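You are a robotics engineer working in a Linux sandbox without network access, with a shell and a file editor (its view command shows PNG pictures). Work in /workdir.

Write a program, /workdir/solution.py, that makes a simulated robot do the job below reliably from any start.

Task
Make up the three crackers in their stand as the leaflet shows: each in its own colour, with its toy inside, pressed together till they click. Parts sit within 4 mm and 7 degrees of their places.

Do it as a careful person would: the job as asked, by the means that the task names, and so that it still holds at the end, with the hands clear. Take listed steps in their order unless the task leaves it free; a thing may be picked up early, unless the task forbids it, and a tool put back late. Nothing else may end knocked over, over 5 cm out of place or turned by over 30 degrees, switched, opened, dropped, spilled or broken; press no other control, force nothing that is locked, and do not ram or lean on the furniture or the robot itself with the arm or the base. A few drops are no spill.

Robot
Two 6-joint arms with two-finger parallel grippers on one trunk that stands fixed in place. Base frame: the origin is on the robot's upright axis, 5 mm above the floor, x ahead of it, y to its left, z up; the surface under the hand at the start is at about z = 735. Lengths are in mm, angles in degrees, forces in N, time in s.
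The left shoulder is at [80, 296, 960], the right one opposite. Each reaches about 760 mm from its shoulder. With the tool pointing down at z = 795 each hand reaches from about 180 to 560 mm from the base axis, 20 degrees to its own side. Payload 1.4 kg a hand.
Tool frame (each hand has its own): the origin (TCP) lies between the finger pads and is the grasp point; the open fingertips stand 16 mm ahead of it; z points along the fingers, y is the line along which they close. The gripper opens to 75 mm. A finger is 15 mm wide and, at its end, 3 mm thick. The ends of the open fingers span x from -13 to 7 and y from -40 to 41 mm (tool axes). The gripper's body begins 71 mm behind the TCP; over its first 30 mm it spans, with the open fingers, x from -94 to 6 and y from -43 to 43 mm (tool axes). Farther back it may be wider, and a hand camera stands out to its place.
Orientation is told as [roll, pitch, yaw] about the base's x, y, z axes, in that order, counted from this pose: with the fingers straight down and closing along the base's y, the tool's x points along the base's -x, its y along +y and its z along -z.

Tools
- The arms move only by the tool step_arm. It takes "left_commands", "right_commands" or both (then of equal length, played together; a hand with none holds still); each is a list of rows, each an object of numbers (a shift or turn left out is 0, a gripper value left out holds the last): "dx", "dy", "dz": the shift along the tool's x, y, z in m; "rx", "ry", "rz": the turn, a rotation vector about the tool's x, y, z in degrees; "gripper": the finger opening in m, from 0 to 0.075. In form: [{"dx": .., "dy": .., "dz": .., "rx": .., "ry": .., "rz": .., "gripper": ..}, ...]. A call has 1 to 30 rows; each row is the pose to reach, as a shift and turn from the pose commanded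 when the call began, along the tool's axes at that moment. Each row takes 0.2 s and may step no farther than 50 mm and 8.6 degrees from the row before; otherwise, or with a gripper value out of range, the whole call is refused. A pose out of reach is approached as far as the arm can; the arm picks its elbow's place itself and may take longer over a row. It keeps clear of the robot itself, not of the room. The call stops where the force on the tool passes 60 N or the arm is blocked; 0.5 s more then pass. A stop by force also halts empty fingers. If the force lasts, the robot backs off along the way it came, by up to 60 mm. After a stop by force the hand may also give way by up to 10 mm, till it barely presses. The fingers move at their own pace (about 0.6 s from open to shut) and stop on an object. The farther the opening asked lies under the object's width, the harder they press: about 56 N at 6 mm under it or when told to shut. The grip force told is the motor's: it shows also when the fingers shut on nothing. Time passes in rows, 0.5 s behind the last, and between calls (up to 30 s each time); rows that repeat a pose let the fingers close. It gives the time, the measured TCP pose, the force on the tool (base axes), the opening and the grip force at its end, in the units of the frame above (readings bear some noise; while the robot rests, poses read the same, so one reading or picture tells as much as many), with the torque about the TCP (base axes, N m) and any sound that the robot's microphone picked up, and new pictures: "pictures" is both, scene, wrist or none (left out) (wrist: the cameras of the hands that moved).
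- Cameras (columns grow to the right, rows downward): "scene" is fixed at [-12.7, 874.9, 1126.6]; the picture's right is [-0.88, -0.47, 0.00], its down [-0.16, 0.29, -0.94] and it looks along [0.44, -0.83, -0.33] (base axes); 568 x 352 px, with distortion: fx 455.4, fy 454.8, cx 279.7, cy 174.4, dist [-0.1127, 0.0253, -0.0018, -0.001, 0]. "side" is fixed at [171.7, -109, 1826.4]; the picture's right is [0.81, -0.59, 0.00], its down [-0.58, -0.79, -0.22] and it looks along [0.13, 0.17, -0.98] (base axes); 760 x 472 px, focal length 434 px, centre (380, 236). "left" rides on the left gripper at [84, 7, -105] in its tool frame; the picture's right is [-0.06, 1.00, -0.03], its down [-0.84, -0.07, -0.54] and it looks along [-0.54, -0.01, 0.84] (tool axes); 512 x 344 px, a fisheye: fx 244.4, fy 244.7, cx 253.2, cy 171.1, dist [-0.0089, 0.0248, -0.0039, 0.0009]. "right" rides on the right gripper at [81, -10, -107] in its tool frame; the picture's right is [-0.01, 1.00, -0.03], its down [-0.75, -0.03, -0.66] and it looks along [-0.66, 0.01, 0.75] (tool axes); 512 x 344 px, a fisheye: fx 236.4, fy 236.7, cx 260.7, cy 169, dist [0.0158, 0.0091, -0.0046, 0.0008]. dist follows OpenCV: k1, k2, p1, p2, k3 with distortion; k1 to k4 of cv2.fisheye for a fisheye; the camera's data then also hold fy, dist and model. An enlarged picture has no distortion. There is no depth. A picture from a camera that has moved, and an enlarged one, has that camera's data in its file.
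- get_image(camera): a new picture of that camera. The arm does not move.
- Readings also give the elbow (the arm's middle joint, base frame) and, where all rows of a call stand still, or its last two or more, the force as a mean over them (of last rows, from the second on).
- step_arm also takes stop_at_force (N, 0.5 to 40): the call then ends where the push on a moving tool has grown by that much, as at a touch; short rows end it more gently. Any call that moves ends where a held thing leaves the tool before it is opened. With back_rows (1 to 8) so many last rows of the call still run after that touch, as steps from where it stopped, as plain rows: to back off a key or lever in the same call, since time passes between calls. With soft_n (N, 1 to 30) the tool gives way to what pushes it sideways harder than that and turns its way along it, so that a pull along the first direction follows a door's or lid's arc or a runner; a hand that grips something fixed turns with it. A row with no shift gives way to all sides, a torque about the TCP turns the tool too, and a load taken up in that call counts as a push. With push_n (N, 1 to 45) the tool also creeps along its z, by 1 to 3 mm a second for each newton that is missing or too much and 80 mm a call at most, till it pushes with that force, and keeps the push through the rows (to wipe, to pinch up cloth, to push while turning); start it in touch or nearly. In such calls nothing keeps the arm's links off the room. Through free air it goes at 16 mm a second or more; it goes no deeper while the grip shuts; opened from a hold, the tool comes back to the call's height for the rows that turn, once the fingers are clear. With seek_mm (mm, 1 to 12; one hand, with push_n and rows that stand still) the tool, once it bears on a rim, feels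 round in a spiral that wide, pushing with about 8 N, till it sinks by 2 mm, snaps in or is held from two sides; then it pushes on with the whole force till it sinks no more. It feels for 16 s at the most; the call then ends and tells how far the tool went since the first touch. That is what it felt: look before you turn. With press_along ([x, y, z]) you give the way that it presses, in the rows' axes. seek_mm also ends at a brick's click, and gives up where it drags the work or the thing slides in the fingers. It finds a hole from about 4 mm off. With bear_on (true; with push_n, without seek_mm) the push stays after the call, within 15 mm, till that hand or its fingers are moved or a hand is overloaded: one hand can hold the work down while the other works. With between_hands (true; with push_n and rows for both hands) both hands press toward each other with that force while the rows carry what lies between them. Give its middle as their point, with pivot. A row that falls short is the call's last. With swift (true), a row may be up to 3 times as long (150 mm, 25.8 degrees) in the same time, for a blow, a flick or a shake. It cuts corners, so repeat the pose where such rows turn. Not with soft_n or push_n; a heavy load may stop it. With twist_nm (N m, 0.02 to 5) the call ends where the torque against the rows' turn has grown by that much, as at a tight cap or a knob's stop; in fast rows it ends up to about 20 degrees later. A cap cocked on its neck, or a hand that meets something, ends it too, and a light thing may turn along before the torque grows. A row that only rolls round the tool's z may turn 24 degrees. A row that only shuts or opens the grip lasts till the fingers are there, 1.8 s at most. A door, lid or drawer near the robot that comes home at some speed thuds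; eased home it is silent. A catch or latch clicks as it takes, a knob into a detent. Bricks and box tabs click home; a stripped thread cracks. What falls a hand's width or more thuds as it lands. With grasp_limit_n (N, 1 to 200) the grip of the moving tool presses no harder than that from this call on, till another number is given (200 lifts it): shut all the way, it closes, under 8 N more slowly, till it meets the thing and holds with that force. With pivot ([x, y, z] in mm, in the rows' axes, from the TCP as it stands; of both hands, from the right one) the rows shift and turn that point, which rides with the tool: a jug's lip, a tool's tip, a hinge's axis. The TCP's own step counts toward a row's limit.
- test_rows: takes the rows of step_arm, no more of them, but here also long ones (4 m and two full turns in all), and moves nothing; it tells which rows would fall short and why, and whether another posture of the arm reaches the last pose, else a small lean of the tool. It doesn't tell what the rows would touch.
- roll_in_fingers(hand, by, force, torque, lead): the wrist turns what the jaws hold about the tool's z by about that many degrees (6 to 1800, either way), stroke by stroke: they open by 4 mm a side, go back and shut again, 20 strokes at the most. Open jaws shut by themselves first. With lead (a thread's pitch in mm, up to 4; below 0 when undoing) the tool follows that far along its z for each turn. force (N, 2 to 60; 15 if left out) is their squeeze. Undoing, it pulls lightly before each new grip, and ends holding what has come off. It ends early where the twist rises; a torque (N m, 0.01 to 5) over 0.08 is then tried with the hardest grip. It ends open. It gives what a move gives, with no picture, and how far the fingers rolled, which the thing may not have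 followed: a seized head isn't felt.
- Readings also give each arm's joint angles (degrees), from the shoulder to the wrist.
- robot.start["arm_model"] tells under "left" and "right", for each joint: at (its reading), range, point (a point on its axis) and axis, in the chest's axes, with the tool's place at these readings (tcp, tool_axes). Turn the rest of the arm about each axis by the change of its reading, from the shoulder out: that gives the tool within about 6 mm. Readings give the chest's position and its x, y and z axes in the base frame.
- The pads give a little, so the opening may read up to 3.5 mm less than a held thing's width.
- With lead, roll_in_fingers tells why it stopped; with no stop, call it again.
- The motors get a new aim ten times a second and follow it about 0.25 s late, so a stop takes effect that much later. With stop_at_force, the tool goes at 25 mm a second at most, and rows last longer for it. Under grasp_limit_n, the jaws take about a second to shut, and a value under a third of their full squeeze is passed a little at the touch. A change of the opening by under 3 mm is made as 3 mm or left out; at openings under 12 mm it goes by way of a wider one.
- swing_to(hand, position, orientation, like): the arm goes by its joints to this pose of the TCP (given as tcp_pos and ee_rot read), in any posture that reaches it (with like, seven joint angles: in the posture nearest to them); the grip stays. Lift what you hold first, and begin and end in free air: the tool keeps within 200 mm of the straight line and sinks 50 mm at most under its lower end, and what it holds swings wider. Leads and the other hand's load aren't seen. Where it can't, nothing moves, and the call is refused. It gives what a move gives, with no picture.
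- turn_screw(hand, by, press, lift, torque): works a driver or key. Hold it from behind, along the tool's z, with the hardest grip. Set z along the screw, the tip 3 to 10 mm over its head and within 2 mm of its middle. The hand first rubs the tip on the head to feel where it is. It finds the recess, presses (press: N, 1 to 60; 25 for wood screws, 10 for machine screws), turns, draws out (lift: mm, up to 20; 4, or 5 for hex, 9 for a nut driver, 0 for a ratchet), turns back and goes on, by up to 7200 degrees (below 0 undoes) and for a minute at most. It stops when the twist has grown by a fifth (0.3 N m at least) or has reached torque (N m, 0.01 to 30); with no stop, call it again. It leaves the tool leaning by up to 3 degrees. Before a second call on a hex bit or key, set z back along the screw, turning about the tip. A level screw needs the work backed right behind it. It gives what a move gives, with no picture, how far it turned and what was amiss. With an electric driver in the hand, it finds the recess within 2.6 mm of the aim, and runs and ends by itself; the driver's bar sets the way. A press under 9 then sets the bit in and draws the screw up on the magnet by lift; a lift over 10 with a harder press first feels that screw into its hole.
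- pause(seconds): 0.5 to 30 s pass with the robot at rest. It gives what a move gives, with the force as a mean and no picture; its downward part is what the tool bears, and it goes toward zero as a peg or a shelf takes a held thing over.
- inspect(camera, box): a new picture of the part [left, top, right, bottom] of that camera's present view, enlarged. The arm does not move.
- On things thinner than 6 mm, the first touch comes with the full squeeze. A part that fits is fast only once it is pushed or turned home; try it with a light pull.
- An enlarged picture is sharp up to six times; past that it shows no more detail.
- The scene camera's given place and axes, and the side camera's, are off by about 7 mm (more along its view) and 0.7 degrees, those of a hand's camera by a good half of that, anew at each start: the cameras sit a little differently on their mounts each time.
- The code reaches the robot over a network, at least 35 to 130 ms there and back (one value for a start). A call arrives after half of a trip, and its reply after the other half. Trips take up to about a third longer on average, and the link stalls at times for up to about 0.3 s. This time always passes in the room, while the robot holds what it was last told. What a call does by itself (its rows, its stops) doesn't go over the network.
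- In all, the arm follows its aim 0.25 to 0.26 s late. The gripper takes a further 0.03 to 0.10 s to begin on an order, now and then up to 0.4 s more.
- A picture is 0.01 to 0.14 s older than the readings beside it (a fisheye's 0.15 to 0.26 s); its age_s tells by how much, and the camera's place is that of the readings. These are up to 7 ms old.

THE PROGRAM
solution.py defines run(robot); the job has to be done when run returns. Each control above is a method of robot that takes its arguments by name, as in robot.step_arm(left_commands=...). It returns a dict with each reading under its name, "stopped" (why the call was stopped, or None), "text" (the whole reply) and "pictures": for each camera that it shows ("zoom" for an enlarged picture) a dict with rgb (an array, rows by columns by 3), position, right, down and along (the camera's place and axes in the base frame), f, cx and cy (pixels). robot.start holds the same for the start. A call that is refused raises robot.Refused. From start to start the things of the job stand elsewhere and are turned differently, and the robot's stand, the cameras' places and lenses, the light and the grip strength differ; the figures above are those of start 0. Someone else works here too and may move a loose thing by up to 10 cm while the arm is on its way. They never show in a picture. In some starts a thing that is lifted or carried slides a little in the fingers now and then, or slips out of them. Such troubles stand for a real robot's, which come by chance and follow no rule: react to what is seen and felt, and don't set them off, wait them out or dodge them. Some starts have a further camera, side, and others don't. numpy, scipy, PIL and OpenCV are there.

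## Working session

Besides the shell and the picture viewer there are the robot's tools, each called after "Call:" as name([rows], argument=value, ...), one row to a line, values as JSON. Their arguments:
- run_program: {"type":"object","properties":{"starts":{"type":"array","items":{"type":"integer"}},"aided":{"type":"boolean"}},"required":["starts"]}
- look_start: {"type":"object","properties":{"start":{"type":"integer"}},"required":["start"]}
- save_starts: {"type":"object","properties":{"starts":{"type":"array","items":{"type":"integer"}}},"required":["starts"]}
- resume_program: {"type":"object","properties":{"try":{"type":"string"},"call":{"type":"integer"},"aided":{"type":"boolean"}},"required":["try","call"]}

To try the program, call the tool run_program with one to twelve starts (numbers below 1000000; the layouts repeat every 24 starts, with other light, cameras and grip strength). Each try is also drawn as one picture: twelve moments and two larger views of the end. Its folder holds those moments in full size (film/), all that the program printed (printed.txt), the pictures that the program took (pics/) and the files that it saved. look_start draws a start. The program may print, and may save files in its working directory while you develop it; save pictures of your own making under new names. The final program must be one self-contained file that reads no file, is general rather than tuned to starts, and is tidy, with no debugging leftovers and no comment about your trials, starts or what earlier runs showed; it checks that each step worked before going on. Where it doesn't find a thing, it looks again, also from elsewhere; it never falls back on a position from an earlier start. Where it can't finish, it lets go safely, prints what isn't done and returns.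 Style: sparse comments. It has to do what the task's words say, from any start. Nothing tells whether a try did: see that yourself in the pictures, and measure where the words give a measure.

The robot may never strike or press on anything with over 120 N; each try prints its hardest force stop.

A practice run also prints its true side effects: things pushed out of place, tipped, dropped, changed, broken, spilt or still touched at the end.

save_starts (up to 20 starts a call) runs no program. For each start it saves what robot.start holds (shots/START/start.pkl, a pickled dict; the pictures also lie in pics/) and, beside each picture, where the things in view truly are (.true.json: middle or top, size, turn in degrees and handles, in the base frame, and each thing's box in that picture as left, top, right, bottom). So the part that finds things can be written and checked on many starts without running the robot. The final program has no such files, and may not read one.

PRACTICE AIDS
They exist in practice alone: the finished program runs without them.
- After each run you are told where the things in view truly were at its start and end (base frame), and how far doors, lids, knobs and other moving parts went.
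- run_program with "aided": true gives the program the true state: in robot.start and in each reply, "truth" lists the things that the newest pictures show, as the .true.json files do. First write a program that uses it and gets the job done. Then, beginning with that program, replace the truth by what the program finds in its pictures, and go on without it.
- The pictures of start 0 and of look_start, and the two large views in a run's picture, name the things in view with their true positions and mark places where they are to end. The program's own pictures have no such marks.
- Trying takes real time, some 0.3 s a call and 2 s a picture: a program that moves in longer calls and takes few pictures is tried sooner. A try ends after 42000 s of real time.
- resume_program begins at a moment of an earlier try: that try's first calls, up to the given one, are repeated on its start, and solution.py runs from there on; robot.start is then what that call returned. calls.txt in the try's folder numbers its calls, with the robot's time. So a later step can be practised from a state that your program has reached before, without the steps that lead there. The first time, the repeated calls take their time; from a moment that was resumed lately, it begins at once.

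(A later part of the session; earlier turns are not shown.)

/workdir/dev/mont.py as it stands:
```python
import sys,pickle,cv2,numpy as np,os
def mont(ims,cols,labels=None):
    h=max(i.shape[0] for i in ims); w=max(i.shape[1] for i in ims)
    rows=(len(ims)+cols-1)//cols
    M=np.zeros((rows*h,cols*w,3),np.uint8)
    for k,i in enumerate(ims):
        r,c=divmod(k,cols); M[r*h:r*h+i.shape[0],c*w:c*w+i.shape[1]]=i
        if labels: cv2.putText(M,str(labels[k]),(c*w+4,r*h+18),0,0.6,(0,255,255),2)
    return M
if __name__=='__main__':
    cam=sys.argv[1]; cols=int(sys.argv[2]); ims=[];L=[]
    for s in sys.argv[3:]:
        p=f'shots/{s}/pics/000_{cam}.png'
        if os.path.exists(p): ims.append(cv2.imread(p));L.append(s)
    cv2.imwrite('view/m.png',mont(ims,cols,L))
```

```bash
cd /workdir && cat src/p2_fit.py src/p3_arm.py
```

```text
# ---------------------------------------------------------------- pictures

# hue and its spread, least and most saturation
PAINTS = np.array([(357, 12, .35, 1), (140, 25, .28, 1), (218, 14, .35, 1), (43, 9, .42, 1), (35, 12, .2, .7),
                   (30, 16, .22, .9), (38, 12, .55, 1), (20, 8, .55, 1), (32, 16, .18, .9)])


def step_up(x):
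    return .5 + .5 * np.tanh(x)


def likeness(rgb):
    """How well white-balanced colours match each paint, 0 to 1."""
    flat = np.ascontiguousarray(rgb, np.float32).reshape(-1, 1, 3)
    hue, saturation, value = cv2.cvtColor(flat, cv2.COLOR_RGB2HSV).transpose(2, 0, 1)
    saturation = saturation * value / (value + .04)
    centre, spread, least, most = PAINTS.T.astype(np.float32)
    glare = np.clip((value - .9) * 3, 0, 1)
    off = (((hue - centre + 180) % 360 - 180) / (spread + 12 * glare * (saturation < .3))) ** 2
    match = step_up((saturation * (1 + glare * (least < .25)) - least) * 14) * step_up((most - saturation) * 14 + 2) / (1 + .3 * off * off)
    ivory = step_up((.38 - saturation) * 14) * step_up((value - .13) * 20)
    return np.hstack([match, ivory, step_up((.8 - value) * 6), ivory * 0]).reshape(rgb.shape[:-1] + (-1,))


class Photo:
    """An undistorted picture and the pose that it was taken from."""
    balls = ()

    def __init__(self, picture):
        self.rgb, self.f = picture["rgb"], picture["f"]
        self.centre = np.array([picture["cx"], picture["cy"]]) - .5
        self.R, self.p = camera_pose(picture)
        self.white = np.full(3, 180, np.float32)
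        self.free = np.ones(self.rgb.shape[:2], bool)

    def paints(self):
        """The likeness of each pixel to each paint, 0 to 255. Only small spots on ivory count as dark."""
        match = likeness(cv2.GaussianBlur(self.rgb, (0, 0), .7) / self.white)
        width = int(self.f / 90) * 2 + 3
        spotless = cv2.morphologyEx(self.rgb, cv2.MORPH_CLOSE, cv2.getStructuringElement(cv2.MORPH_ELLIPSE, (width, width)))
        spots = np.clip((.9 - (self.rgb.max(2) + 8.) / (spotless.max(2) + 8.)) * 4, 0, 1)
        match[..., DARK] = spots * likeness(spotless / self.white)[..., IVORY] * (1 - match[..., :3].max(2))
        match[..., IVORY] *= 1 - spots
        return (match * 255).astype(np.uint8)

    def project(self, points):
        v = (points - self.p) @ self.R
        return v[..., :2] / np.maximum(v[..., 2:], 1) * self.f + self.centre, v[..., 2]

    def rays(self, pixels):
        """Directions in the camera's axes."""
        v = (pixels - self.centre) / self.f
        return unit(np.concatenate([v, np.ones(v.shape[:-1] + (1,))], -1))

    def lookup(self, points):
        """Rows and columns of points, and whether the picture shows them clear of the hand."""
        pixels, depth = self.project(points)
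        cells = np.round(pixels).astype(int)
        kept = np.clip(cells, 2, np.array(self.free.shape[::-1]) - 3)
        index = kept[..., 1], kept[..., 0]
        return index, (kept == cells).all(-1) & (depth > 20) & self.free[index]

    def colours(self, pixels):
        return cv2.remap(self.rgb.astype(np.float32), pixels.astype(np.float32), None, cv2.INTER_LINEAR,
                         borderMode=cv2.BORDER_REPLICATE) / self.white


def camera_pose(picture):
    u, _, vt = np.linalg.svd(np.c_[picture["right"], picture["down"], picture["along"]])
    return u @ vt, np.array(picture["position"], float)


def screened(points, eye, things, balls=()):
    """Which points are hidden from the eye by any of the things or balls."""
    rays, lengths = unit(points - eye), norm(points - eye)
    hidden = np.zeros(len(points), bool)
    if len(balls):
        centres = balls[:, :3] - eye
        along = np.clip(rays @ centres.T, 0, lengths[:, None] - 2)
        hidden = (norm(rays[:, None] * along[..., None] - centres) < balls[:, 3] + 1.5).any(1)
    for thing in things:
        along = rays @ (thing.p - eye)
        near = np.flatnonzero((norm(eye + rays * along[:, None] - thing.p) < thing.reach + 1) & ~hidden)
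        if len(near):
            depths = np.minimum(along[near, None] + np.arange(-thing.reach, thing.reach, 2), lengths[near, None] - 2)
            hidden[near] = thing.distance(eye + rays[near, None] * depths[..., None]).min(1) < .3
    return hidden


def find_edges(thing, photo, span, others):
    """Search across the expected outline. Gives its points and directions, and the best three offsets and strengths."""
    points, across, behind, ahead = thing.shape.outline(thing.local(photo.p))
    points, across = thing.world(points), across @ thing.R.T
    shown = photo.lookup(points)[1] & ~screened(points, photo.p, others, photo.balls)
    points, across, behind, ahead = points[shown], across[shown], behind[shown], ahead[shown]
    if not shown.any():
        return points, across, np.zeros((0, 3)), np.zeros((0, 3))
    pixel = 1 / np.median(norm(photo.project(points + across)[0] - photo.project(points)[0]))
    step = max(.6 * pixel, span / 45)
    offsets = np.arange(-int(span / step) - 6, int(span / step) + 7) * step
    colours = photo.colours(photo.project(points[:, None] + across[:, None] * offsets[:, None])[0])
    slope = norm(ndimage.gaussian_filter1d(np.sqrt(colours + .01), 1.3, axis=1, order=1))
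    match, rows = likeness(ndimage.uniform_filter1d(colours, 3, axis=1)), np.arange(len(points))[:, None]
    a, b = match[rows[:, 0], :, behind], match[rows[:, 0], :, ahead]
    plain = np.where(np.minimum(behind, ahead) <= BLUE, .8, .4 * (np.minimum(behind, ahead) != IVORY))[:, None]
    a, b = np.where(behind[:, None] == AIR, 1 - plain * b, a), np.where(ahead[:, None] == AIR, 1 - plain * a, b)
    low, mid, high = slope[:, 3:-5], slope[:, 4:-4], slope[:, 5:-3]
    strength = (a[:, :-8] + .08) * (b[:, 8:] + .08) * mid ** 2 / (mid ** 2 + .016 ** 2) * (mid >= low) * (mid > high)
    best = np.argsort(-strength)[:, :3]
    low, mid, high = low[rows, best], mid[rows, best], high[rows, best]
    found = offsets[best + 4] + step * np.clip(.5 * (high - low) / (2 * mid - low - high + 1e-9), -.5, .5)
    return points, across, found, np.minimum(strength[rows, best] * 1.5, 1)


def fit(thing, photos, others=(), spans=(8, 4, 1.5), loose=(20,) * 6, axes=np.eye(3), sizing=1e-3, noise=.15):
    """Refine a pose on its edges. loose is the spread allowed along and about the axes, sizing that in per cent of size.
    The result's support is the share of its visible outline that the photos bear out."""
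    thing, moved, rng = thing.at(thing.R, thing.p), np.zeros(7), np.random.default_rng(0)
    basis = block_diag(axes, axes, 1)
    prior = basis @ np.diag(np.r_[loose, sizing] ** -2.) @ basis.T
    for span in spans:
        points, across, found, strength = map(np.concatenate, zip(*(find_edges(thing, p, span, others) for p in photos)))
        if len(points) < 20:
            thing.support = 0.
            break
        arm = points - thing.p
        J = np.c_[across, np.radians(np.cross(arm, across)), (arm * across).sum(1) / 100]

        def solve(weight, offsets):
            return np.linalg.solve((J.T * weight[:, None]) @ J + prior, ((weight * offsets) @ J - prior @ moved)[..., None])[..., 0]

        def match(changes, scale):
            fits = strength / (1 + ((found - (changes @ J.T)[..., None]) / scale) ** 2) ** 1.5
            return fits.max(2), found[np.arange(len(J)), fits.argmax(2)]

        drawn = strength * rng.random((60,) + strength.shape) ** 2
        chosen = rng.random(drawn.shape[:2]) < 12 * strength[:, 0] / (strength[:, 0].sum() + 1e-9)
        chosen[0] = False
        changes = solve(chosen / (span / 4) ** 2, found[np.arange(len(J)), drawn.argmax(2)])
        changes[0] = 0
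        for scale in np.geomspace(max(span / 4, noise), max(span / 14, noise * 1.5), 6):
            weight, offsets = match(changes, scale)
            changes = solve(weight / (3 * scale) ** 2, offsets)
        weight, offsets = match(changes, scale)
        best = (weight.sum(1) - 2 * ((moved + changes) @ prior * (moved + changes)).sum(1)).argmax()
        change = changes[best]
        moved += change
        thing.p, thing.R, thing.size = thing.p + change[:3], turn(change[3:6]) @ thing.R, thing.size * (1 + change[6] / 100)
        thing.support = np.mean(((abs(found - (J @ change)[:, None]) < 3 * noise) & (strength > .2)).any(1))
    return thing


def find_white(photos):
    """One camera's colour for white, from the pale parts of the table."""
    spots = lattice(np.arange(280, 700, 12), np.arange(-600, 600, 12), [745])
    colours = np.vstack([photo.rgb[index][shown] for photo in photos for index, shown in [photo.lookup(spots)]]) + 1.
    tints = colours / np.median(colours / colours.mean(1)[:, None], 0)
    pale = colours[tints.min(1) > .8 * tints.max(1)]
    sound = pale[pale.max(1) <= max(248, np.median(pale.max(1)))]
    white = sound[sound.mean(1) >= np.percentile(sound.mean(1), 65)].mean(0)
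    return np.float32(white / white.mean() * np.percentile(pale.mean(1), 85))


# ---------------------------------------------------------------- the arms

STIFFNESS = np.radians([80, 80, 80, 11, 10, 10]) * 1000
FRICTION = np.array([.27, .8, .6, .5, .42, .38])
# rows: joint offsets, sag per N m, play, the camera's turn and shift on its bracket, the base's turn and shift
USUAL_ERRORS = np.array([[0, .2, 0, 0, 0, 0], [0, .045, .03, .33, .5, 0], [.15, 0, 0, .08, .1, 0], [0] * 6, [0, -1.1, 0, 0, 0, 0]])
ERROR_SPREAD = np.array([[.7, .7, .7, 3, 3, 3], [.01, .02, .02, .15, .2, .1], [.04, .02, .02, .05, .05, .05],
                         [.35, .35, .35, 6, 6, 6], [.35, .35, .01, 5, 5, 5]])
# sections of a finger: tool z, least tool x, thickness
FINGER = np.array([(-71, -93, 22), (-56, -93, 22), (-38, -45, 17), (-5, -17, 6), (16, -3, 3)], float)
WIDE_VIEW = [90, 0, 430, 228]


class Trouble(Exception):
    """A step did not work out."""


def jacobian(hand, q, point=None):
    """Shift of a point on the tool, and the tool's turn, for a degree of each joint."""
    _, p, points, axes = chain(hand, q)
    point = p if point is None else point
    return np.concatenate([np.radians(np.cross(axes, point[..., None, :] - points)), axes], -1)


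def true_joints(hand, q, slack, errors):
    R, _, points, axes = chain(hand, q)
    middles = np.array([points[0], (points[1] + points[2]) / 2, (points[2] + points[3]) / 2,
                        .3 * points[3] + .7 * points[4], points[4] + 35 * R[:, 2], points[4] + 70 * R[:, 2]])
    weights = np.triu(np.tile([0, 14.4, 9.6, 4.6, 3.9, 6.9], (6, 1)))
    load = (np.cross(weights @ middles - weights.sum(1)[:, None] * points, -Z) * axes).sum(1) / 1000
    return q + errors[0] + errors[1] * load + errors[2] * np.r_[slack, np.tanh(load[1:] / .05)]


class Arm:
    """q holds the joint angles as read and aim those last commanded; paths are given in true angles."""

    def __init__(self, robot, hand):
        self.robot, self.hand, self.lens = robot, hand, robot.start["pictures"][hand]
        self.errors, self.lag = USUAL_ERRORS.copy(), np.array([-FRICTION, FRICTION])
        self.white = np.full(3, 180, np.float32)
        self.q, self.slack, self.held, self.clicked = None, 0., None, False
        self.read(robot.start)
        self.aim = self.q
        (R, p), (camera_R, camera_p) = chain(hand, self.q)[:2], camera_pose(self.lens)
        self.mount = R.T @ camera_R, (camera_p - p) @ R

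    def read(self, reply):
        self.reply, side, key = reply, SIDE[self.hand], self.hand + "_"
        q = (np.delete(reply[key + "joint angles"], 2) - [0, 0, 0, 0, 90, 0]) * [side, 1, 1, 1, side, side]
        R, p = chain(self.hand, q)[:2]
        told = Rotation.from_euler("xyz", reply[key + "ee_rot"], degrees=True).as_matrix() @ DOWN
        weight = np.repeat([.3, 1], 3)
        J = jacobian(self.hand, q) * weight
        q = q + np.linalg.solve(J @ J.T + np.eye(6), J @ (np.r_[reply[key + "tcp_pos"] - p, turn_of(told @ R.T)] * weight))
        if self.q is not None:
            self.slack = np.clip(self.slack - (q - self.q)[0] / USUAL_ERRORS[2, 0], -1, 1)
        self.q, self.gap = q, reply[key + "finger_gap"]
        self.force = np.array(reply.get(key + "mean force", reply[key + "wrist_force"]))
        self.clicked |= "click" in reply.get("text", "").lower()

    @property
    def joints(self):
        return true_joints(self.hand, self.q, self.slack, self.errors)

    @property
    def pose(self):
        return self.forward(self.joints)

    @property
    def load(self):
        """The held thing where it is now."""
        R, p = self.pose
        return self.held.at(R @ self.held.R, p + R @ self.held.p)

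    def hold(self, thing):
        R, p = self.pose
        self.held = thing.at(R.T @ thing.R, (thing.p - p) @ R)

    def base(self, errors=None):
        """The turn and shift from where the arm should stand to where it does."""
        error = (self.errors if errors is None else errors)[4]
        R = turn(error[:3])
        return R, error[3:] + shoulder(self.hand) - R @ shoulder(self.hand)

    def forward(self, joints, errors=None):
        (R, p), (base_R, base_p) = chain(self.hand, joints)[:2], self.base(errors)
        return base_R @ R, p @ base_R.T + base_p

    def solve(self, R, p):
        base_R, base_p = self.base()
        return joints_for(self.hand, base_R.T @ R, (p - base_p) @ base_R)

    def leeway(self, joints):
        """Degrees left to the nearest joint limit, or to a straight elbow."""
        q = joints - self.errors[0]
        return np.nan_to_num(np.minimum(np.minimum(q - LOWEST, HIGHEST - q).min(-1), q[..., 2] - 22), nan=-1)

    def bracket(self, errors=None):
        error = (self.errors if errors is None else errors)[3]
        return turn(error[:3]) @ self.mount[0], self.mount[1] + error[3:]

    def camera(self, joints, errors=None):
        (R, p), (camera_R, camera_p) = self.forward(joints, errors), self.bracket(errors)
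        return R @ camera_R, p + R @ camera_p

    def send(self, aims, opening=None, pace=1., **options):
        """Command joint angles, through rows as short as step_arm wants them."""
        aims = np.vstack([self.aim, np.clip(aims, LOWEST, HIGHEST)])
        fine = []
        for a, b in zip(aims, aims[1:]):
            rate = (b - a) @ jacobian(self.hand, np.linspace(a, b, 5))
            count = int(max(norm(rate[:, :3]).max() / 42, norm(rate[:, 3:]).max() / 7.5) / pace) + 1
            fine.extend(np.linspace(a, b, count + 1)[1:])
        for first in range(0, len(fine), 30):
            part = np.array(fine[first:first + 30])
            (R, p), (Rs, ps) = chain(self.hand, self.aim)[:2], chain(self.hand, part)[:2]
            rows = [dict(zip(("dx", "dy", "dz", "rx", "ry", "rz"), row), **{} if opening is None else
                         {"gripper": float(np.clip(opening, 0, 75)) / 1000})
                    for row in np.c_[(ps - p) @ R / 1000, turn_of(R.T @ Rs)].tolist()]
            self.read(self.robot.step_arm(**{self.hand + "_commands": rows}, **options))
            self.aim = part[-1]
            if self.reply["stopped"]:
                why = self.reply["stopped"]
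                self.aim = self.q
                raise Trouble(f"the {self.hand} arm was stopped: {why}")

    def follow(self, path, **options):
        """Go through joint angles, leading each joint by the lag that its friction has shown."""
        goals = np.atleast_2d(path) - (self.joints - self.q)
        aims, before, lead = [], self.q, np.clip(self.aim - self.q, *self.lag)
        for goal in goals:
            way = np.sign(goal - before) * (abs(goal - before) > .04)
            wanted = np.where(way == 0, .8 * lead + .2 * self.lag.mean(0), np.where(way > 0, *self.lag[::-1]))
            if not aims:
                aims.append(before + .8 * wanted + .2 * self.lag.mean(0))
            before, lead = goal, wanted
            aims.append(goal + lead)
        self.send(aims, **options)
        self.lag += .6 * np.clip(goals[-1] - self.q, -.6, .6) * [way < 0, way > 0]
        half = np.clip((self.lag[1] - self.lag[0]) / 2, .2 * FRICTION, 3 * FRICTION)
        self.lag = np.clip(self.lag.mean(0), -2.5, 2.5) + [-half, half]

    def photo(self, box=WIDE_VIEW):
        photo = Photo(self.robot.inspect(camera=self.hand, box=box)["pictures"]["zoom"])
        photo.arm, photo.q, photo.slack, photo.gap = self, self.q, self.slack, self.gap
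        self.register(photo)
        return photo

    def register(self, photo):
        """Give a photo its pose and white, and mask the hand in it."""
        photo.white, (photo.R, photo.p) = self.white, self.bracket()
        pieces = [lattice([-88, 6], [-44, 44], [-92, -62]), lattice([-73, -15], [-30, 30], [-140, -92])]
        for side, k in itertools.product((-1, 1), range(len(FINGER) - 1)):
            pieces.append(np.vstack([lattice([x - 1.5, 7.5], side * (photo.gap / 2 + np.array([-1, thick + 1.5])), [z + 1])
                                     for z, x, thick in FINGER[k:k + 2]]))
        mask = np.ones(photo.rgb.shape[:2], np.uint8)
        for piece in pieces:
            cv2.fillConvexPoly(mask, cv2.convexHull(photo.project(piece)[0].round().astype(np.int32)), 0)
        photo.free = mask > 0
        photo.R, photo.p = self.camera(true_joints(self.hand, photo.q, photo.slack, self.errors))

    def close_up(self, things, margin=10):
        """A photo of just the part of the view that holds the things."""
        points = np.vstack([thing.surface for thing in things])
        R, p = self.camera(self.joints)
        v, lens = (points - p) @ R, self.lens
        v[:, 2] = np.maximum(v[:, 2], 20)
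        K = np.array([[lens["f"], 0, lens["cx"]], [0, lens.get("fy", lens["f"]), lens["cy"]], [0, 0, 1]])
        pixels = cv2.fisheye.distortPoints(v[None, :, :2] / v[None, :, 2:], K, np.array(lens["dist"], float))[0]
        size = np.array(lens["rgb"].shape[1::-1])
        half = np.clip(np.ptp(pixels, axis=0).max() / 2 + margin * lens["f"] / norm(v).min(), 20, 130)
        middle = np.clip((pixels.min(0) + pixels.max(0)) / 2, [half + 30, half], size - [half + 30, half])
        return self.photo(np.r_[middle - half, middle + half].round().astype(int).tolist())
```

```bash
cd /workdir && cat src/p4_calib.py src/p5_room.py
```

```text
# ---------------------------------------------------------------- calibration

def find_features(photo):
    """Rays and codes of the corners in a photo, as it is and as it would look from straight above."""
    sift, rays, codes = cv2.SIFT_create(1500, contrastThreshold=.012), [], []
    grey, clear = cv2.cvtColor(photo.rgb, cv2.COLOR_RGB2GRAY), cv2.erode(photo.free.astype(np.uint8), np.ones((21, 21)))
    K = np.array([[photo.f, 0, photo.centre[0]], [0, photo.f, photo.centre[1]], [0, 0, 1]])
    for warp, size in (np.eye(3), grey.shape[::-1]), (K @ photo.R.T @ np.c_[Y, X, [130, -750, 755] - photo.p], (1500, 700)):
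        image, mask = (cv2.warpPerspective(a, warp, size, flags=cv2.INTER_LINEAR | cv2.WARP_INVERSE_MAP, borderMode=border)
                       for a, border in ((grey, cv2.BORDER_REPLICATE), (clear, cv2.BORDER_CONSTANT)))
        keys, code = sift.detectAndCompute(image, cv2.erode(mask, np.ones((9, 9))))
        if keys:
            v = np.array([key.pt + (1.25,) for key in keys]) @ warp.T - warp.sum(1) / 4
            rays.append(photo.rays(v[:, :2] / v[:, 2:])[v[:, 2] > 0])
            codes.append(np.sqrt(code / code.sum(1)[:, None])[v[:, 2] > 0])
    return np.vstack(rays + [np.zeros((0, 3))]), np.vstack(codes + [np.zeros((0, 128), np.float32)])


def track_features(photos, features, tolerance):
    """Points seen in several photos. Gives them and, per sighting, the photo, the point and the ray."""
    (rays, codes), links = zip(*features), [np.zeros((2, 0), int)]
    first, directions = np.cumsum([0] + [len(r) for r in rays]), [np.float32(r @ p.R.T) for r, p in zip(rays, photos)]
    for i, j in itertools.combinations(np.flatnonzero(np.diff(first) > 20), 2):
        base = unit(photos[j].p - photos[i].p)
        possible = abs(unit(np.cross(base, directions[i])) @ directions[j].T) < np.radians(tolerance)
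        alike = codes[i] @ codes[j].T * (possible & ((directions[i] @ base)[:, None] > directions[j] @ base))
        b, best, mutual = alike.argmax(1), alike.max(1), alike.max(0)
        alike[np.arange(len(b)), b] = 0
        a = np.flatnonzero((1 - best < np.minimum(.5 * (1 - alike.max(1)), .06)) & (mutual[b] == best))
        links.append(np.array([a + first[i], b[a] + first[j]]))
    links, rays, directions = np.hstack(links), np.vstack(rays), np.vstack(directions)
    view = np.repeat(np.arange(len(photos)), np.diff(first))
    track = connected_components(sparse.coo_matrix((np.ones(links.shape[1]), links), (len(rays),) * 2), False)[1]
    eyes, points, sightings = np.array([photo.p for photo in photos])[view], [], []
    for label in np.flatnonzero(np.bincount(track) >= 2):
        k = np.flatnonzero(track == label)
        k = k[np.unique(view[k], return_index=True)[1]]
        across = np.eye(3) - directions[k, :, None] * directions[k, None, :]
        if np.linalg.eigvalsh(across.sum(0))[0] > .005:
            point = np.linalg.solve(across.sum(0), apply(across, eyes[k]).sum(0))
            if angle(point - eyes[k], directions[k]).max() < tolerance and norm(point - eyes[k]).min() > 100:
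                sightings += [(i, len(points)) for i in k]
                points.append(point)
    if len(points) < 30:
        raise Trouble("the cameras show too little to find the arms' errors")
    k, point = np.array(sightings).T
    return np.array(points), view[k], point, rays[k]


def find_fingertips(photos):
    """The open fingertips in the tool frame, and the rays along which these photos of one hand show them."""
    photo, (R, p) = photos[0], photos[0].arm.bracket()
    bright = np.sort([shot.rgb.max(2) for shot in photos], axis=0)[-2:].mean(0).astype(np.float32)
    fine = cv2.resize(bright, None, fx=4, fy=4, interpolation=cv2.INTER_CUBIC)
    tips, pixels = np.array([[5.5, side * (photo.gap / 2 + 1.6), 15.3] for side in (-1, 1)]), []
    for v in (tips - p) @ R:
        corner = ((v[:2] / v[2] * photo.f + photo.centre) * 4).astype(int) - 120
        patch = fine[corner[1]:corner[1] + 240, corner[0]:corner[0] + 240]
        dark, ground = np.percentile(patch, 1), np.median(patch)
        for _ in range(2):
            labels = ndimage.label(patch < (dark + ground) / 2)[0]
            cells = np.argwhere(labels == np.bincount(labels[-1], minlength=2)[1:].argmax() + 1)
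            if len(cells) < 100 or cells[0, 0] < 16:
                return tips[:0], tips[:0]
            row, column = cells[0, 0], cells[cells[:, 0] < cells[0, 0] + 8, 1].mean()
            ground = patch[row - 12, int(column)]
        pixels.append((corner + [column + .5, row]) / 4 - .5)
    return tips, photo.rays(np.array(pixels))


def calibrate(arms, photos):
    """Find both arms' errors, and the photos' poses, from how the photos agree. Gives the points seen."""
    features = [find_features(photo) for photo in photos]
    owner = np.array([arms.index(photo.arm) for photo in photos])
    tips = [find_fingertips([photo for photo in photos if photo.arm is arm]) for arm in arms]
    spread = np.r_[np.tile(ERROR_SPREAD.ravel(), 2), np.tile(np.repeat([.06, .3], 3), len(photos))]
    x, count = np.zeros(len(spread)), ERROR_SPREAD.size

    def model(x):
        errors, shakes = USUAL_ERRORS + x[:2 * count].reshape(2, -1, 6), x[2 * count:].reshape(-1, 6)
        R, p = map(np.array, zip(*(photo.arm.camera(true_joints(photo.arm.hand, photo.q, photo.slack, errors[k]), errors[k])
                                   for k, photo in zip(owner, photos))))
        misses = []
        for arm, error, (places, seen) in zip(arms, errors, tips):
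            bracket_R, bracket_p = arm.bracket(error)
            misses.append(500 * (unit(places - bracket_p) @ bracket_R - seen).ravel())
        return turn(shakes[:, :3]) @ R, p + shakes[:, 3:], misses, errors

    for k in range(22):
        R, p, misses, _ = model(x)
        if k in (0, 10, 16):
            for photo, pose in zip(photos, zip(R, p)):
                photo.R, photo.p = pose
            points, view, point, rays = track_features(photos, features, {0: 12, 10: 1.5, 16: .5}[k])
            trials = [model(x + .01 * np.r_[step, step, np.zeros(6 * len(photos))]) for step in np.eye(count)]
            pose_J = np.stack([np.c_[turn_of(t[0] @ inverse(R)), t[1] - p] * 100 for t in trials], 2)
            pose_J = np.concatenate([pose_J, np.tile(np.eye(6), (len(photos), 1, 1))], 2)
            tip_J = sparse.block_diag([np.stack([(t[2][i] - misses[i]) * 100 for t in trials], 1) for i in (0, 1)]).tocsr()
            tip_J.resize(tip_J.shape[0], len(x) + points.size)
        offset, seen = points[point] - p[view], apply(R[view], rays)
        along = unit(offset)
        miss = 340 * (along - seen)
        weight = (1 + (norm(miss) / max(.6, 25 * .65 ** k)) ** 2) ** -.5
        point_J = (np.eye(3) - along[:, :, None] * along[:, None]) / norm(offset)[:, None, None]
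        turn_J = np.radians(inverse(np.cross(seen[:, None], np.eye(3))))
        blocks = np.concatenate([np.concatenate([turn_J, -point_J], 2) @ pose_J[view], point_J], 2)
        columns = np.c_[owner[view, None] * count + np.arange(count), 2 * count + view[:, None] * 6 + np.arange(6),
                        len(x) + point[:, None] * 3 + np.arange(3)]
        J = sparse.csr_matrix(((340 * blocks * weight[:, None, None]).ravel(), np.repeat(columns, 3, 0).ravel(),
                               np.arange(3 * len(view) + 1) * columns.shape[1]), (3 * len(view), tip_J.shape[1]))
        J, residual = sparse.vstack([J, tip_J], "csr"), np.concatenate([(miss * weight[:, None]).ravel(), *misses])
        A, B = J[:, :len(x)], J[:, len(x):]
        own = (B.T @ B + 1e-5 * sparse.eye(points.size)).tobsr((3, 3))
        own.data, shared, pull = np.linalg.inv(own.data), (B.T @ A).toarray(), B.T @ residual
        change = np.linalg.solve((A.T @ A).toarray() + np.diag(spread ** -2.) - shared.T @ (own @ shared),
                                 A.T @ residual + x / spread ** 2 - shared.T @ (own @ pull))
        x, points = x - change, points - (own @ (pull - shared @ change)).reshape(-1, 3)
    if np.median(norm(miss)) > 2:
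        raise Trouble("the photos do not agree on the arms' errors")
    R, p, _, errors = model(x)
    for arm, error in zip(arms, errors):
        arm.errors, arm.white = error, find_white([photo for photo in photos if photo.arm is arm])
    for k, photo in enumerate(photos):
        photo.arm.register(photo)
        photo.R, photo.p = R[k], p[k]
    scatter = 1 - norm(np.stack([np.bincount(point, a) for a in along.T], 1)) / np.bincount(point)
    return points[(ndimage.maximum(norm(miss), point, np.arange(len(points))) < 2) & (scatter > .01)]


# ---------------------------------------------------------------- what is where

MAT_THICKNESS = 9
PLUG = 9.8
OTHER_HAND = np.array([(-10, 0, -20, 60), (-44, 0, -80, 75), (30, 0, -120, 30), (92, 0, -120, 40)])


def hand_balls(arm, opening):
    """The hand as balls (x, y, z, radius) in the tool frame, with more margin the farther from the tips."""
    balls = []
    for z in (14.5, 10, 5, 0, -6, -13, -21, -30, -40, -51, -62):
        back, thick = (np.interp(z, FINGER[:, 0], FINGER[:, k]) for k in (1, 2))
        for x in np.linspace(back + thick / 2, 6 - thick / 2, int((6 - back) / max(5, thick)) + 1):
            balls += [(x, side * (opening + thick) / 2, z, thick / 2) for side in (-1, 1)]
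    balls += [(x, y, -79, 18) for x, y in lattice(np.linspace(-80, -6, 4), np.linspace(-46, 46, 5))]
    balls += [(-44, 0, z, 36) for z in (-110, -140, -170)] + [(-80, 0, -106, 20)]
    R, p = arm.bracket()
    camera = np.r_[p - 19 * R[:, 2], 26]
    return np.vstack([balls, camera, np.linspace(np.r_[camera[:3], 12], [0, 0, camera[2], 12], 6)])


def arm_balls(arm, joints):
    _, _, points, axes = chain(arm.hand, joints)
    root, elbow, wrist, knuckle = (points[..., k, :] for k in (1, 2, 3, 4))
    centres = [knuckle, knuckle - 68 * axes[..., 4, :], *np.linspace(wrist, elbow, 6), *np.linspace(elbow, root, 6)[1:]]
    return np.concatenate([np.stack(centres, -2), np.full(joints.shape[:-1] + (len(centres), 1), 50)], -1)


def thing_balls(thing):
    heights = np.linspace(-1, 1, 3) * max(thing.shape.height / 2 - thing.shape.radius / 2, 0)
    return np.c_[thing.world(heights[:, None] * Z), np.full(3, thing.radius * 1.12)]


def placed(balls, R, p):
    centres = balls[:, :3] @ inverse(R) + p[..., None, :]
    return np.concatenate([centres, np.broadcast_to(balls[:, 3:], centres.shape[:-1] + (1,))], -1)


def find_leaflets(points, floor):
    """The slanting leaflets, each as the planes (normals, offsets) that enclose it."""
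    rng, leaflets, points = np.random.default_rng(0), [], points[(points[:, 2] > floor + 20) & (points[:, 2] < floor + 270)]
    while len(points) > 25 and len(leaflets) < 2:
        a, b = points[rng.integers(len(points), size=(2, 3000))]
        fronts = unit(np.cross(b - a, Z))
        normals = -np.sign(fronts[:, :1]) * fronts * .866 + Z / 2
        near = abs(points @ normals.T - (normals * a).sum(1)) < 2
        near &= (norm(points[:, None] - a) < 400) & (abs(fronts[:, 0]) > .5)
        k = (np.where(points[:, 2] > floor + 75, 1, .3) @ near).argmax()
        if (points[near[:, k], 2] > floor + 75).sum() < 7:
            break
        along, front = unit(np.cross(Z, normals[k])), normals[k] @ a[k]
        low, high = np.percentile(points[near[:, k]] @ along, [1.5, 98.5])
        leaflets.append((np.array([normals[k], along, -along, Z]),
                         np.array([front + 1, max(high + 22, low + 400), -min(low - 22, high - 400), floor + 268])))
        points = points[(points @ leaflets[-1][0].T - leaflets[-1][1]).max(1) > 10]
    return leaflets


class Room:
    """The things found so far and everything else that the arms must keep off."""

    def __init__(self, arms):
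        self.arms, self.things, self.leaflets, self.clutter = arms, {}, [], None
        self.floor, self.mat, self.size = 750., None, 1.

    def add(self, thing):
        self.things[thing.key] = thing
        return thing

    def others(self, thing):
        return [t for t in self.things.values() if t.key != thing.key]

    def ground(self, points):
        """The height of the mat or the table under points."""
        if self.mat is None:
            return np.full(points.shape[:-1], self.floor)
        return self.floor - MAT_THICKNESS * np.clip(self.off_mat(points) / 4 - .5, 0, 1)

    def off_mat(self, points):
        R, middle, half = self.mat
        return (abs((points[..., :2] - middle) @ R) - half).max(-1)

    def clearance(self, arm, balls, things=None, ground=True):
        """The least gap between each set of balls and the room."""
        points, radii = balls[..., :3], balls[..., 3]
        gaps = box_distance(points - [0, 0, 450], np.array([140, 400, 450]))
        if ground:
            gaps = np.minimum(gaps, points[..., 2] - self.ground(points))
        for normals, offsets in self.leaflets:
            gaps = np.minimum(gaps, (points @ normals.T - offsets).max(-1))
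        other = self.arms[arm is self.arms[0]]
        for ball in np.vstack([arm_balls(other, other.joints), placed(OTHER_HAND, *other.pose)]):
            gaps = np.minimum(gaps, norm(points - ball[:3]) - ball[3])
        for thing in self.things.values() if things is None else things:
            near = norm(points - thing.p) < thing.reach + radii + 30
            gaps[near] = np.minimum(gaps[near], thing.distance(points[near]))
        if self.clutter is not None:
            low = points[..., 2] - radii < self.floor + 100
            gaps[low] = np.minimum(gaps[low], self.clutter.query(points[low], distance_upper_bound=60)[0])
        return (gaps - radii).min(-1)

    def gap(self, arm, joints, opening, things=None, load=None):
        """The clearance of the arm, and of a load given in the tool frame, at each set of joint angles."""
        balls = np.vstack([hand_balls(arm, opening)] + ([thing_balls(load)] if load else []))
        balls = np.concatenate([placed(balls, *arm.forward(joints)), arm_balls(arm, joints)[..., :8, :]], -2)
        return self.clearance(arm, balls, things)

    def route(self, arm, goal, opening):
        """Joint angles to pass through on a clear way to the goal."""
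        rng, ends = np.random.default_rng(0), np.array([arm.joints, goal])
        (R, p), end_gaps = arm.forward(ends), self.gap(arm, ends, opening, load=arm.held)
        nodes = [ends] + [arm.solve(R, p + Z * up - unit((p - shoulder(arm.hand)) * [1, 1, 0]) * back)
                          for up, back in ((50, 0), (110, 0), (60, 60), (120, 80), (200, 60))]
        for margin, spread in (25, 18), (15, 30), (8, 45):
            nodes.append(ends[0] + rng.random((150, 1)) * (ends[1] - ends[0]) + rng.normal(0, spread, (150, 6)))
            q = np.vstack(nodes[1:])
            q = q[arm.leeway(q) > 3]
            q = np.vstack([ends, q[self.gap(arm, q, opening, load=arm.held) > margin]])
            marks = np.c_[arm.forward(q)[1], q * [3, 3, 2, 2, 2, 1]]
            lengths, checked = norm(marks[:, None] - marks) + 40, set()
            for _ in range(250):
                before = dijkstra(lengths, indices=1, return_predecessors=True)[1]
                way = [0]
                while before[way[-1]] >= 0:
                    way.append(before[way[-1]])
                for a, b in set(zip(way, way[1:])) - checked:
                    path = np.linspace(q[a], q[b], int(lengths[a, b] / 14))
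                    away = norm(np.c_[arm.forward(path)[1], path][:, None] - np.c_[p, ends])
                    if (self.gap(arm, path, opening, load=arm.held) < np.minimum((end_gaps - 2 + away / 8).min(1), margin)).any():
                        lengths[a, b] = lengths[b, a] = 0
                        break
                    checked.add((a, b))
                else:
                    if way[-1] == 1:
                        return q[way[1:]]
                    break
        raise Trouble(f"no clear way for the {arm.hand} arm")
```

```bash
cd /workdir && cat src/p6_find.py src/p7_plan.py dev/lib.py dev/t_find.py dev/t1.py
```

```text
# ---------------------------------------------------------------- finding things

CELL = 5
TABLE = lattice(np.arange(130, 860, CELL), np.arange(-760, 760, CELL), [0]).reshape(-1, 1520 // CELL, 3)
CUBE_TURNS = Rotation.create_group("O").as_matrix()


def best_views(photos, point, count, others=()):
    worth = np.array([photo.lookup(point + 12 * ring(np.arange(0, 360, 90)))[1].mean() * photo.f / norm(point - photo.p)
                      * (1.1 - screened(point[None], photo.p, others, photo.balls)[0]) for photo in photos])
    return [photos[k] for k in np.argsort(-worth)[:count] if worth[k] > 0]


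def agreement(thing, places, photos):
    """How well the photos show the thing's paints, were it at each of these places."""
    points, paints, squareness = thing.shape.aspects
    offsets, kinds = points @ thing.R.T * thing.size, paints[:, None] == np.unique(paints)
    hits, total = np.zeros((2, len(places), kinds.shape[1])) + [[[0]], [[1e-9]]]
    for photo in photos:
        weight = squareness[(Shape.BEARINGS @ thing.local(photo.p)).argmax()]
        k = np.flatnonzero(weight)
        index, shown = photo.lookup(places[:, None] + offsets[k])
        hits += (photo.paints[index + (paints[k],)] * (shown * weight[k])) @ kinds[k] / 255
        total += (shown * weight[k]) @ kinds[k]
    return np.exp((np.log(hits / total + .03) * total ** .4).sum(1) / (total ** .4).sum(1))


def seeds(room, thing, photos, count):
    """The places where the photos best agree on the thing's main paint."""
    paint = {"stand": WOOD, "die": DARK, "bell": BRASS, "toadstool": ORANGE}.get(str(thing))
    paint = COLOURS.index(thing.colour) if paint is None else paint
    points = TABLE + Z * (room.ground(TABLE)[..., None] + (18 if thing.kind in ("toy", "stand") else 25))
    hits, total = np.zeros((2,) + TABLE.shape[:2])
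    for photo in photos:
        index, shown = photo.lookup(points)
        weight = shown * (300 / norm(points - photo.p)) ** 3
        hits += cv2.blur(photo.paints[..., paint], (7, 7))[index] * weight / 255
        total += weight
    share = hits / (total + .1)
    for normals, offsets in room.leaflets:
        share[(points @ normals.T - offsets).max(-1) < 6] = 0
    for other in room.others(thing):
        near = norm(points - other.p) < other.reach + 10
        share[near] *= other.bulk(points[near]) > 3
    width = thing.radius / CELL
    share = ndimage.gaussian_filter(share, .5 * width) - (thing.kind == "toy") * ndimage.gaussian_filter(share, 1.5 * width)
    peaks = (share == ndimage.maximum_filter(share, 7)) & (share > .02)
    return points[peaks][np.argsort(-share[peaks])[:count]]


def resting_turns(thing):
    if thing.kind == "stand":
        return spin(Z, np.arange(0, 360, 8))
    if str(thing) == "die":
        return spin(Z, np.arange(0, 90, 15))
    tilt = {"toadstool": 76, "bell": 100}.get(str(thing), 90)
    return np.vstack([spin(X, [0, 180]), spin(Z, np.arange(0, 360, 20)) @ spin(X, tilt), spin(Z, np.arange(0, 360, 45)) @ spin(X, 45)])


def read_die(die, photos):
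    """The same die, turned so that its pips match the photos."""
    return max((die.at(die.R @ R, die.p) for R in CUBE_TURNS), key=lambda trial: pip_match(trial, photos))


def pip_match(die, photos):
    pips, axes, score = die.shape.pips, die.shape.pip_axes, 0
    samples = die.world(pips[:, None] + np.vstack([0 * X, 3.5 * ring(np.arange(45, 360, 90))]) @ axes)
    for photo in photos:
        grey = photo.colours(photo.project(samples)[0]).max(2) + .03
        facing = np.maximum((axes[:, 2] * unit(die.local(photo.p) - pips)).sum(1) - .2, 0) * photo.lookup(samples[:, 0])[1]
        score += facing @ np.clip(.78 - grey[:, 0] / np.median(grey[:, 1:], 1), -.2, .2) * photo.f / norm(photo.p - die.p)
    return score


def candidates(room, thing, photos, count):
    """Likely poses of a thing, each with its merit."""
    guesses, others = [], room.others(thing)
    step = 2 if str(thing) == "die" else thing.radius / (4 if thing.kind == "stand" else 3)
    grid = lattice(*[np.arange(-4, 5) * step] * 2, [-9, 9] if thing.kind == "stand" else [0])
    for seed in seeds(room, thing, photos, 3 * count):
        views = best_views(photos, seed, 5, others)
        for R in resting_turns(thing) if views else ():
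            trial, places = thing.at(R, seed), seed + grid
            places[:, 2] = room.ground(places) + trial.stature + grid[:, 2]
            scores = agreement(trial, places, views)
            guesses.append((scores.max(), trial.at(R, places[scores.argmax()])))
    tried, found = [], []
    for _, guess in sorted(guesses, key=lambda pair: -pair[0]):
        near = [t for t in tried if norm(t.p - guess.p) < guess.radius]
        if len(tried) < count and len(near) < 2 and all(norm(turn_of(t.R @ guess.R.T)) > 60 for t in near):
            tried.append(guess)
            found.append(judge(guess, photos, others))
    return sorted(found, key=lambda t: -t.merit)


def judge(guess, photos, others):
    """Fit a guess to wide photos and rate it."""
    views = best_views(photos, guess.p, 5, others)
    if not views:
        return guess.at(guess.R, guess.p)
    stand, noise = guess.kind == "stand", max(.2, .3 * norm(views[0].p - guess.p) / views[0].f)
    if str(guess) == "die":
        guess = read_die(fit(read_die(guess, views), views, others, (4,), noise=noise), views)
    spans = (25, 12, 6, 3) if stand else (6, 3) if guess.kind == "toy" else (12, 6, 3)
    thing = fit(guess, views, others, spans, sizing=5 if stand else 1e-3, noise=noise)
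    thing.merit = thing.support * agreement(thing, thing.p[None], views)[0]
    return thing


def overlap(a, b):
    return norm(a.p - b.p) < a.reach + b.reach and min(a.bulk(b.surface).min(), b.bulk(a.surface).min(), a.bulk(b.p[None])[0]) < -5


def find(room, keys, photos, count=4):
    """Look for things in wide photos, and add to the room those that show clearly."""
    pool = [t for key in keys for t in candidates(room, Thing(*key, room.size), photos, count)]
    found = []
    for thing in sorted(pool, key=lambda t: -t.merit):
        lift = thing.p[2] - thing.stature - room.floor
        if (thing.merit > .2 and thing.key not in found and (thing.kind == "stand" or -15 < lift < 28)
                and not any(overlap(thing, other) for other in room.others(thing))):
            found.append(room.add(thing).key)


def find_mat(room, photos):
    """The axes, middle and half size of the mat that the stand is on."""
    points = TABLE + Z * room.floor
    views = np.array([np.where((shown & (norm(points - photo.p) < 650))[..., None], photo.rgb[index] / photo.white, np.nan)
                      for photo in photos for index, shown in [photo.lookup(points)]])
    views[0][np.isnan(views).all(0)] = 0
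    top = np.nanmedian(views, 0)
    grey, pale = top.mean(2), top.min(2) > .65 * top.max(2)
    around = abs(room.things["stand", ""].distance(points) - 30) < 15
    dark = ndimage.binary_opening(pale & (grey > .2) & (grey < (np.percentile(grey[around], 40) + .9) / 2), iterations=2)
    for thing in room.things.values():
        dark |= (thing.bulk(points + Z * 15) < 25) & ndimage.binary_closing(dark, iterations=16)
    labels = ndimage.label(dark)[0]
    cells = TABLE[labels == np.bincount(labels[around], minlength=2)[1:].argmax() + 1]
    if len(cells) < 1000:
        return None
    _, _, slant = cv2.minAreaRect(cells[:, :2].astype(np.float32))
    boxes = [(R, np.percentile(cells[:, :2] @ R, [1, 99], 0)) for R in spin(Z, slant + np.arange(-8, 8, .5))[:, :2, :2]]
    R, box = min(boxes, key=lambda pair: np.ptp(pair[1], axis=0).prod())
    return R, R @ box.mean(0), np.ptp(box, axis=0) * .51


def find_clutter(room, photos):
    """Points above the table that look coloured in nearly every photo and belong to no known thing."""
    points = (TABLE[:, :, None] + Z * (room.floor + np.arange(0, 70, 6)[:, None])).reshape(-1, 3)
    things = list(room.things.values())
    for exact in (False, True):
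        hits, total = np.zeros((2, len(points)))
        for photo in photos:
            index, shown = photo.lookup(points)
            if exact:
                shown[shown] = ~screened(photo.p + 1.5 * (points[shown] - photo.p), photo.p, things)
            hits += shown & (photo.paints[..., :IVORY].max(2) > 150)[index]
            total += shown
        points = points[(hits >= 3) & (hits > .8 * total)]
        for thing in things:
            points = points[thing.bulk(points) > 6]
    return cKDTree(points) if len(points) else None


# ---------------------------------------------------------------- choosing grasps

# heights above a part's underside at which it can be gripped, with their cost
GRIP_HEIGHTS = {"foot": {54: 0, 11: 2}, "tube": {68: 0, 52: .3, 36: 1, 20: 2}, "crown": {56: 0, 12: 3},
                "die": {12: 0}, "bell": {13: 0}, "toadstool": {15.5: 0}}
BACK_OFF = 55


def grips(thing):
    """Tool poses on an upright thing, in its axes, and their cost."""
    toy = thing.kind == "toy"
    heights = GRIP_HEIGHTS[str(thing) if toy else thing.kind]
    depths = {9: 0} if toy else {1: 0, 8: 1.5}
    height, depth, lean = lattice(list(heights), list(depths), np.arange(-180, 180, 10)).T
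    R = spin(Y, -lean) @ DOWN
    p = Z * (height[:, None] - thing.shape.height / 2) * thing.size - apply(R, np.c_[depth / 3 - 3, 0 * depth, depth])
    return R, p, np.array([heights[h] + depths[d] for h, d in zip(height, depth)])


def turns_of(thing):
    """The orientations in which the thing looks the same."""
    if str(thing) == "die":
        return thing.R @ spin(Z, np.arange(0, 360, 90))
    return thing.R @ spin(Z, heading(thing.R[2]) + np.arange(0, 360, 10))


class Options:
    """For each grip, the cheapest way for an arm to have it on a thing at rest, and to come and go."""

    def __init__(self, room, arm, thing, grip_R, grip_p, wanted=None, push=0., rise=40):
        self.arm, self.thing = arm, thing
        turns, things = turns_of(thing), room.others(thing) + [thing]
        R, p = turns @ grip_R[:, None], thing.p + apply(turns, grip_p[:, None])
        joints = np.array([arm.solve(R, p + shift) for shift in (0, Z * rise, *(-R[..., 2] * d for d in (18, 36, BACK_OFF)))])
        leeway = arm.leeway(joints).min(0)
        if wanted is not None:
            leeway[~wanted] = -1
        k = np.nonzero(leeway > 3)
        cost, opening = np.full(leeway.shape, np.inf), np.zeros(leeway.shape)
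        strain = jacobian(arm.hand, joints[0][k], thing.p)[..., 2] * -push * np.degrees(1) / STIFFNESS
        leeway[k] = np.minimum(leeway[k], arm.leeway(joints[0][k] + strain))
        cost[k] = 12 / np.maximum(leeway[k], 1) + (angle(R[k][..., 2], -Z) / 60) ** 2 + (norm(strain[:, 3:]) / 20) ** 2
        k = np.nonzero(leeway > 3)
        clear = room.gap(arm, joints[0][k], 2 * thing.radius + 6, things) > 1
        k, gaps = (k[0][clear], k[1][clear]), np.zeros(leeway.shape)
        for width in 2 * thing.radius + np.array([7, 11, 18]):
            gap = room.gap(arm, joints[[0, 2, 3, 4]][:, k[0], k[1]], width, things).min(0)
            gap = np.minimum(gap, room.gap(arm, joints[1][k], 2 * thing.radius, things[:-1])) + width / 1000
            opening[k], gaps[k] = np.where(gap > gaps[k], width, opening[k]), np.maximum(gap, gaps[k])
        cost = np.where(gaps > 1.2, cost + 15 / np.maximum(gaps, 1), np.inf)
        best = np.arange(len(cost)), cost.argmin(1)
        self.cost, self.R, self.p, self.opening, self.gap = cost[best], R[best], p[best], opening[best], gaps[best]


def seat(room, kind, colour):
    """Where a part belongs, from the part that it rests on."""
    part, stand = Thing(kind, colour, room.size), room.things["stand", ""]
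    if kind == "foot":
        under, point = stand, [(COLOURS.index(colour) - 1) * Stand.PITCH, Stand.SOCKET_Y, 10 - Stand.SOCKET_DEPTH]
    else:
        under = room.things["tube" if kind == "crown" else "foot", colour]
        point = Z * (under.shape.height / 2 - (0 if kind == "toy" else PLUG))
    return part.at(spin(Z, heading(stand.R[:, 0])), under.world(point) + Z * part.height / 2)
import os;os.environ["OPENBLAS_NUM_THREADS"]="1"
import glob,sys,pickle,os,time
for _f in sorted(glob.glob('/workdir/src/p*.py')): exec(compile(open(_f).read(),_f,'exec'))
from mont import mont
np.set_printoptions(precision=2,suppress=True,linewidth=170)
def draw(ph,things,span=None,others=()):
    im=np.clip((ph.rgb/ph.white*.72)**.8*255,0,255).astype(np.uint8)[:,:,::-1].copy()
    im[~ph.free]=im[~ph.free]//2+[60,0,60]
    for t in things:
        P,N,d,w=find_edges(t,ph,span or 1,[o for o in others if o is not t])
        for u,k in zip(ph.project(P)[0],((w>.2)&(abs(d)<.45*(span or 1))).any(1)): cv2.circle(im,tuple(np.round(u).astype(int).tolist()),1,(255,255,0) if k else (255,0,255),-1)
    return im
def show(ims,cols,sc=1,labels=None,name='m'):
    if sc!=1: ims=[cv2.resize(i,None,fx=sc,fy=sc,interpolation=cv2.INTER_AREA) for i in ims]
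    cv2.imwrite(f'/workdir/view/{name}.png',mont(ims,cols,labels))
class Replay:
    def __init__(s,run): s.L=pickle.load(open(f'/workdir/runs/{run}/log.pkl','rb'));s.start=s.L[0][2]
    def inspect(s,**k): return s.cur
def replay(run):
    rb=Replay(run);arms=[Arm(rb,h) for h in SIDE];P=[];T={}
    for n,k,o in rb.L:
        for t in o.get('truth') or []:T.setdefault(t['name'],t)
        if 'left_tcp_pos' in o:
            for a in arms:a.read(o)
        if n=='inspect' and k['camera'] in SIDE:
            rb.cur=o;ph=arms[k['camera']=='right'].photo(k['box']);ph.box=k['box'];P.append(ph)
    return arms,P,T
S6=[0,1,2,3,5,6,7,8,9,10,11,36]
def tname(kind,c): return 'cracker stand' if kind=='stand' else {'red':'wooden die','green':'little brass bell','blue':'toy toadstool'}[c] if kind=='toy' else f'{c} cracker {kind}'
KEYS=[('stand','')]+[(k,c) for k in('foot','toy','tube','crown') for c in COLOURS]
def tthings(T,k,c):
    t=T.get(tname(k,c));s=T['cracker stand']['size'][0]/260
    return [] if t is None else [Thing(k,c,s,spin(Z,t['yaw'])@spin(X,g*t['tilt']),np.array(t['centre'],float)) for g in((1,-1) if t['tilt'] else (1,))]
from lib import *
for s in map(int,sys.argv[1:]):
    arms,P,T,pts=pickle.load(open(f'/tmp/c{s}.pkl','rb'));R,t=pickle.load(open(f'/tmp/al{s}.pkl','rb'));W=[p for p in P if p.box==WIDE_VIEW];t0=time.time()
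    for a in arms:a.white=find_white([p for p in W if p.arm is a])
    for p in P:p.white=p.arm.white
    room=Room(arms);room.leaflets=find_leaflets(pts,room.floor);find(room,KEYS[:1],W)
    st=room.things['stand',''];room.size=st.size;room.floor=st.p[2]-st.height/2;room.mat=find_mat(room,W);t1=time.time()
    find(room,[k for k in KEYS[1:] if k[0]!='toy'],W);t2=time.time();room.mat=find_mat(room,W);find(room,KEYS[4:7],W);t3=time.time();room.clutter=find_clutter(room,W);out=[]
    for k in KEYS:
        f=room.things.get(k);tt=tthings(T,*k)
        if f is None:out.append(f'MISS{k}');continue
        if not tt:out.append('?%.2f'%f.merit);continue
        e=norm(R@f.p+t-tt[0].p);a=min(norm(turn_of(f.R@x.R.T)) if str(f) in('die','stand') else angle(f.axis,x.axis) for x in tt)
        out.append('%.2f'%f.merit+(f'BAD({f} {e:.0f}mm {a:.0f}d)' if e>2.5 or a>6 else ''))
    b=T['cracker board'];print(s,'%.0f+%.0f+%.0f+%.0fs'%(t1-t0,t2-t1,t3-t2,time.time()-t3),' '.join(out),'| mat',(room.mat[1]+(R@st.p+t-st.p)[:2]-b['centre'][:2]).round(),(np.sort(room.mat[2]*2)[::-1]-b['size'][:2]).round(),len(room.leaflets),flush=True)
    points=TABLE+Z*(room.floor+15);V=np.array([np.where((sh&(norm(points-p.p)<600))[...,None],p.rgb[i]/p.white,np.nan) for p in W for i,sh in[p.lookup(points)]]);V[0][np.isnan(V).all(0)]=0
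    im=np.clip(np.nanmedian(V,0)*200,0,255).astype(np.uint8)
    if room.clutter:c=((room.clutter.data-TABLE[0,0])[:,:2]/CELL).round().astype(int);im[c[:,0],c[:,1]]=255,0,255
    im[abs(room.off_mat(points))<2.6]=0,255,255
    for n,o in room.leaflets:im[abs((points@n.T-o).max(-1))<2.6]=255,0,0
    cv2.imwrite(f'/tmp/top{s}.png',im[::-1,::-1,::-1])
from lib import *
ims=[]
for s in S6:
    arms,P,T=replay(f'006_start{s}');W=[p for p in P if p.box==WIDE_VIEW];pts=calibrate(arms,W)
    for a in arms:a.robot=None;a.reply=None
    pickle.dump((arms,P,T,pts),open(f'/tmp/c{s}.pkl','wb'))
    A=[];B=[]
    for k,c in KEYS:
        if k=='toy':continue
        r=[fit(t,[p for p in W if norm(p.p-t.p)<600],spans=(20,12,8,5,3,2),noise=.4,loose=(20,)*6+(3,)) for t in tthings(T,k,c)]
        if r:
            f,q=max(r,key=lambda a:a[1]);t=tthings(T,k,c)[0]
            if q>.45:A.append(f.p);B.append(t.p)
    A,B=np.array(A),np.array(B)
    a,b=A-A.mean(0),B-B.mean(0);R=Rotation.align_vectors(b,a)[0].as_matrix();sc=(b*(a@R.T)).sum()/(a*a).sum()
    print(s,len(A),turn_of(R),'scale %.4f'%sc,'res',np.std(sc*a@R.T-b,0))
    pickle.dump((R,B.mean(0)-R@A.mean(0)),open(f'/tmp/al{s}.pkl','wb'))
    q=(pts-A.mean(0))@R.T+B.mean(0);im=np.full((400,500,3),255,np.uint8);z0=T['cracker board']['foot_top_z'][1]
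    for x,y,z in q:
        h=z-z0;col=(0,160,0) if abs(h)<1.5 else (255,0,0) if abs(h+9)<1.5 else (0,0,255) if h>80 else (0,0,0) if h>0 else (180,180,180)
        cv2.circle(im,(int(250-y/3.2),int(400-x/3)),2,col,-1)
    ims.append(im)
show(ims,4,.75,[str(s) for s in S6])
```

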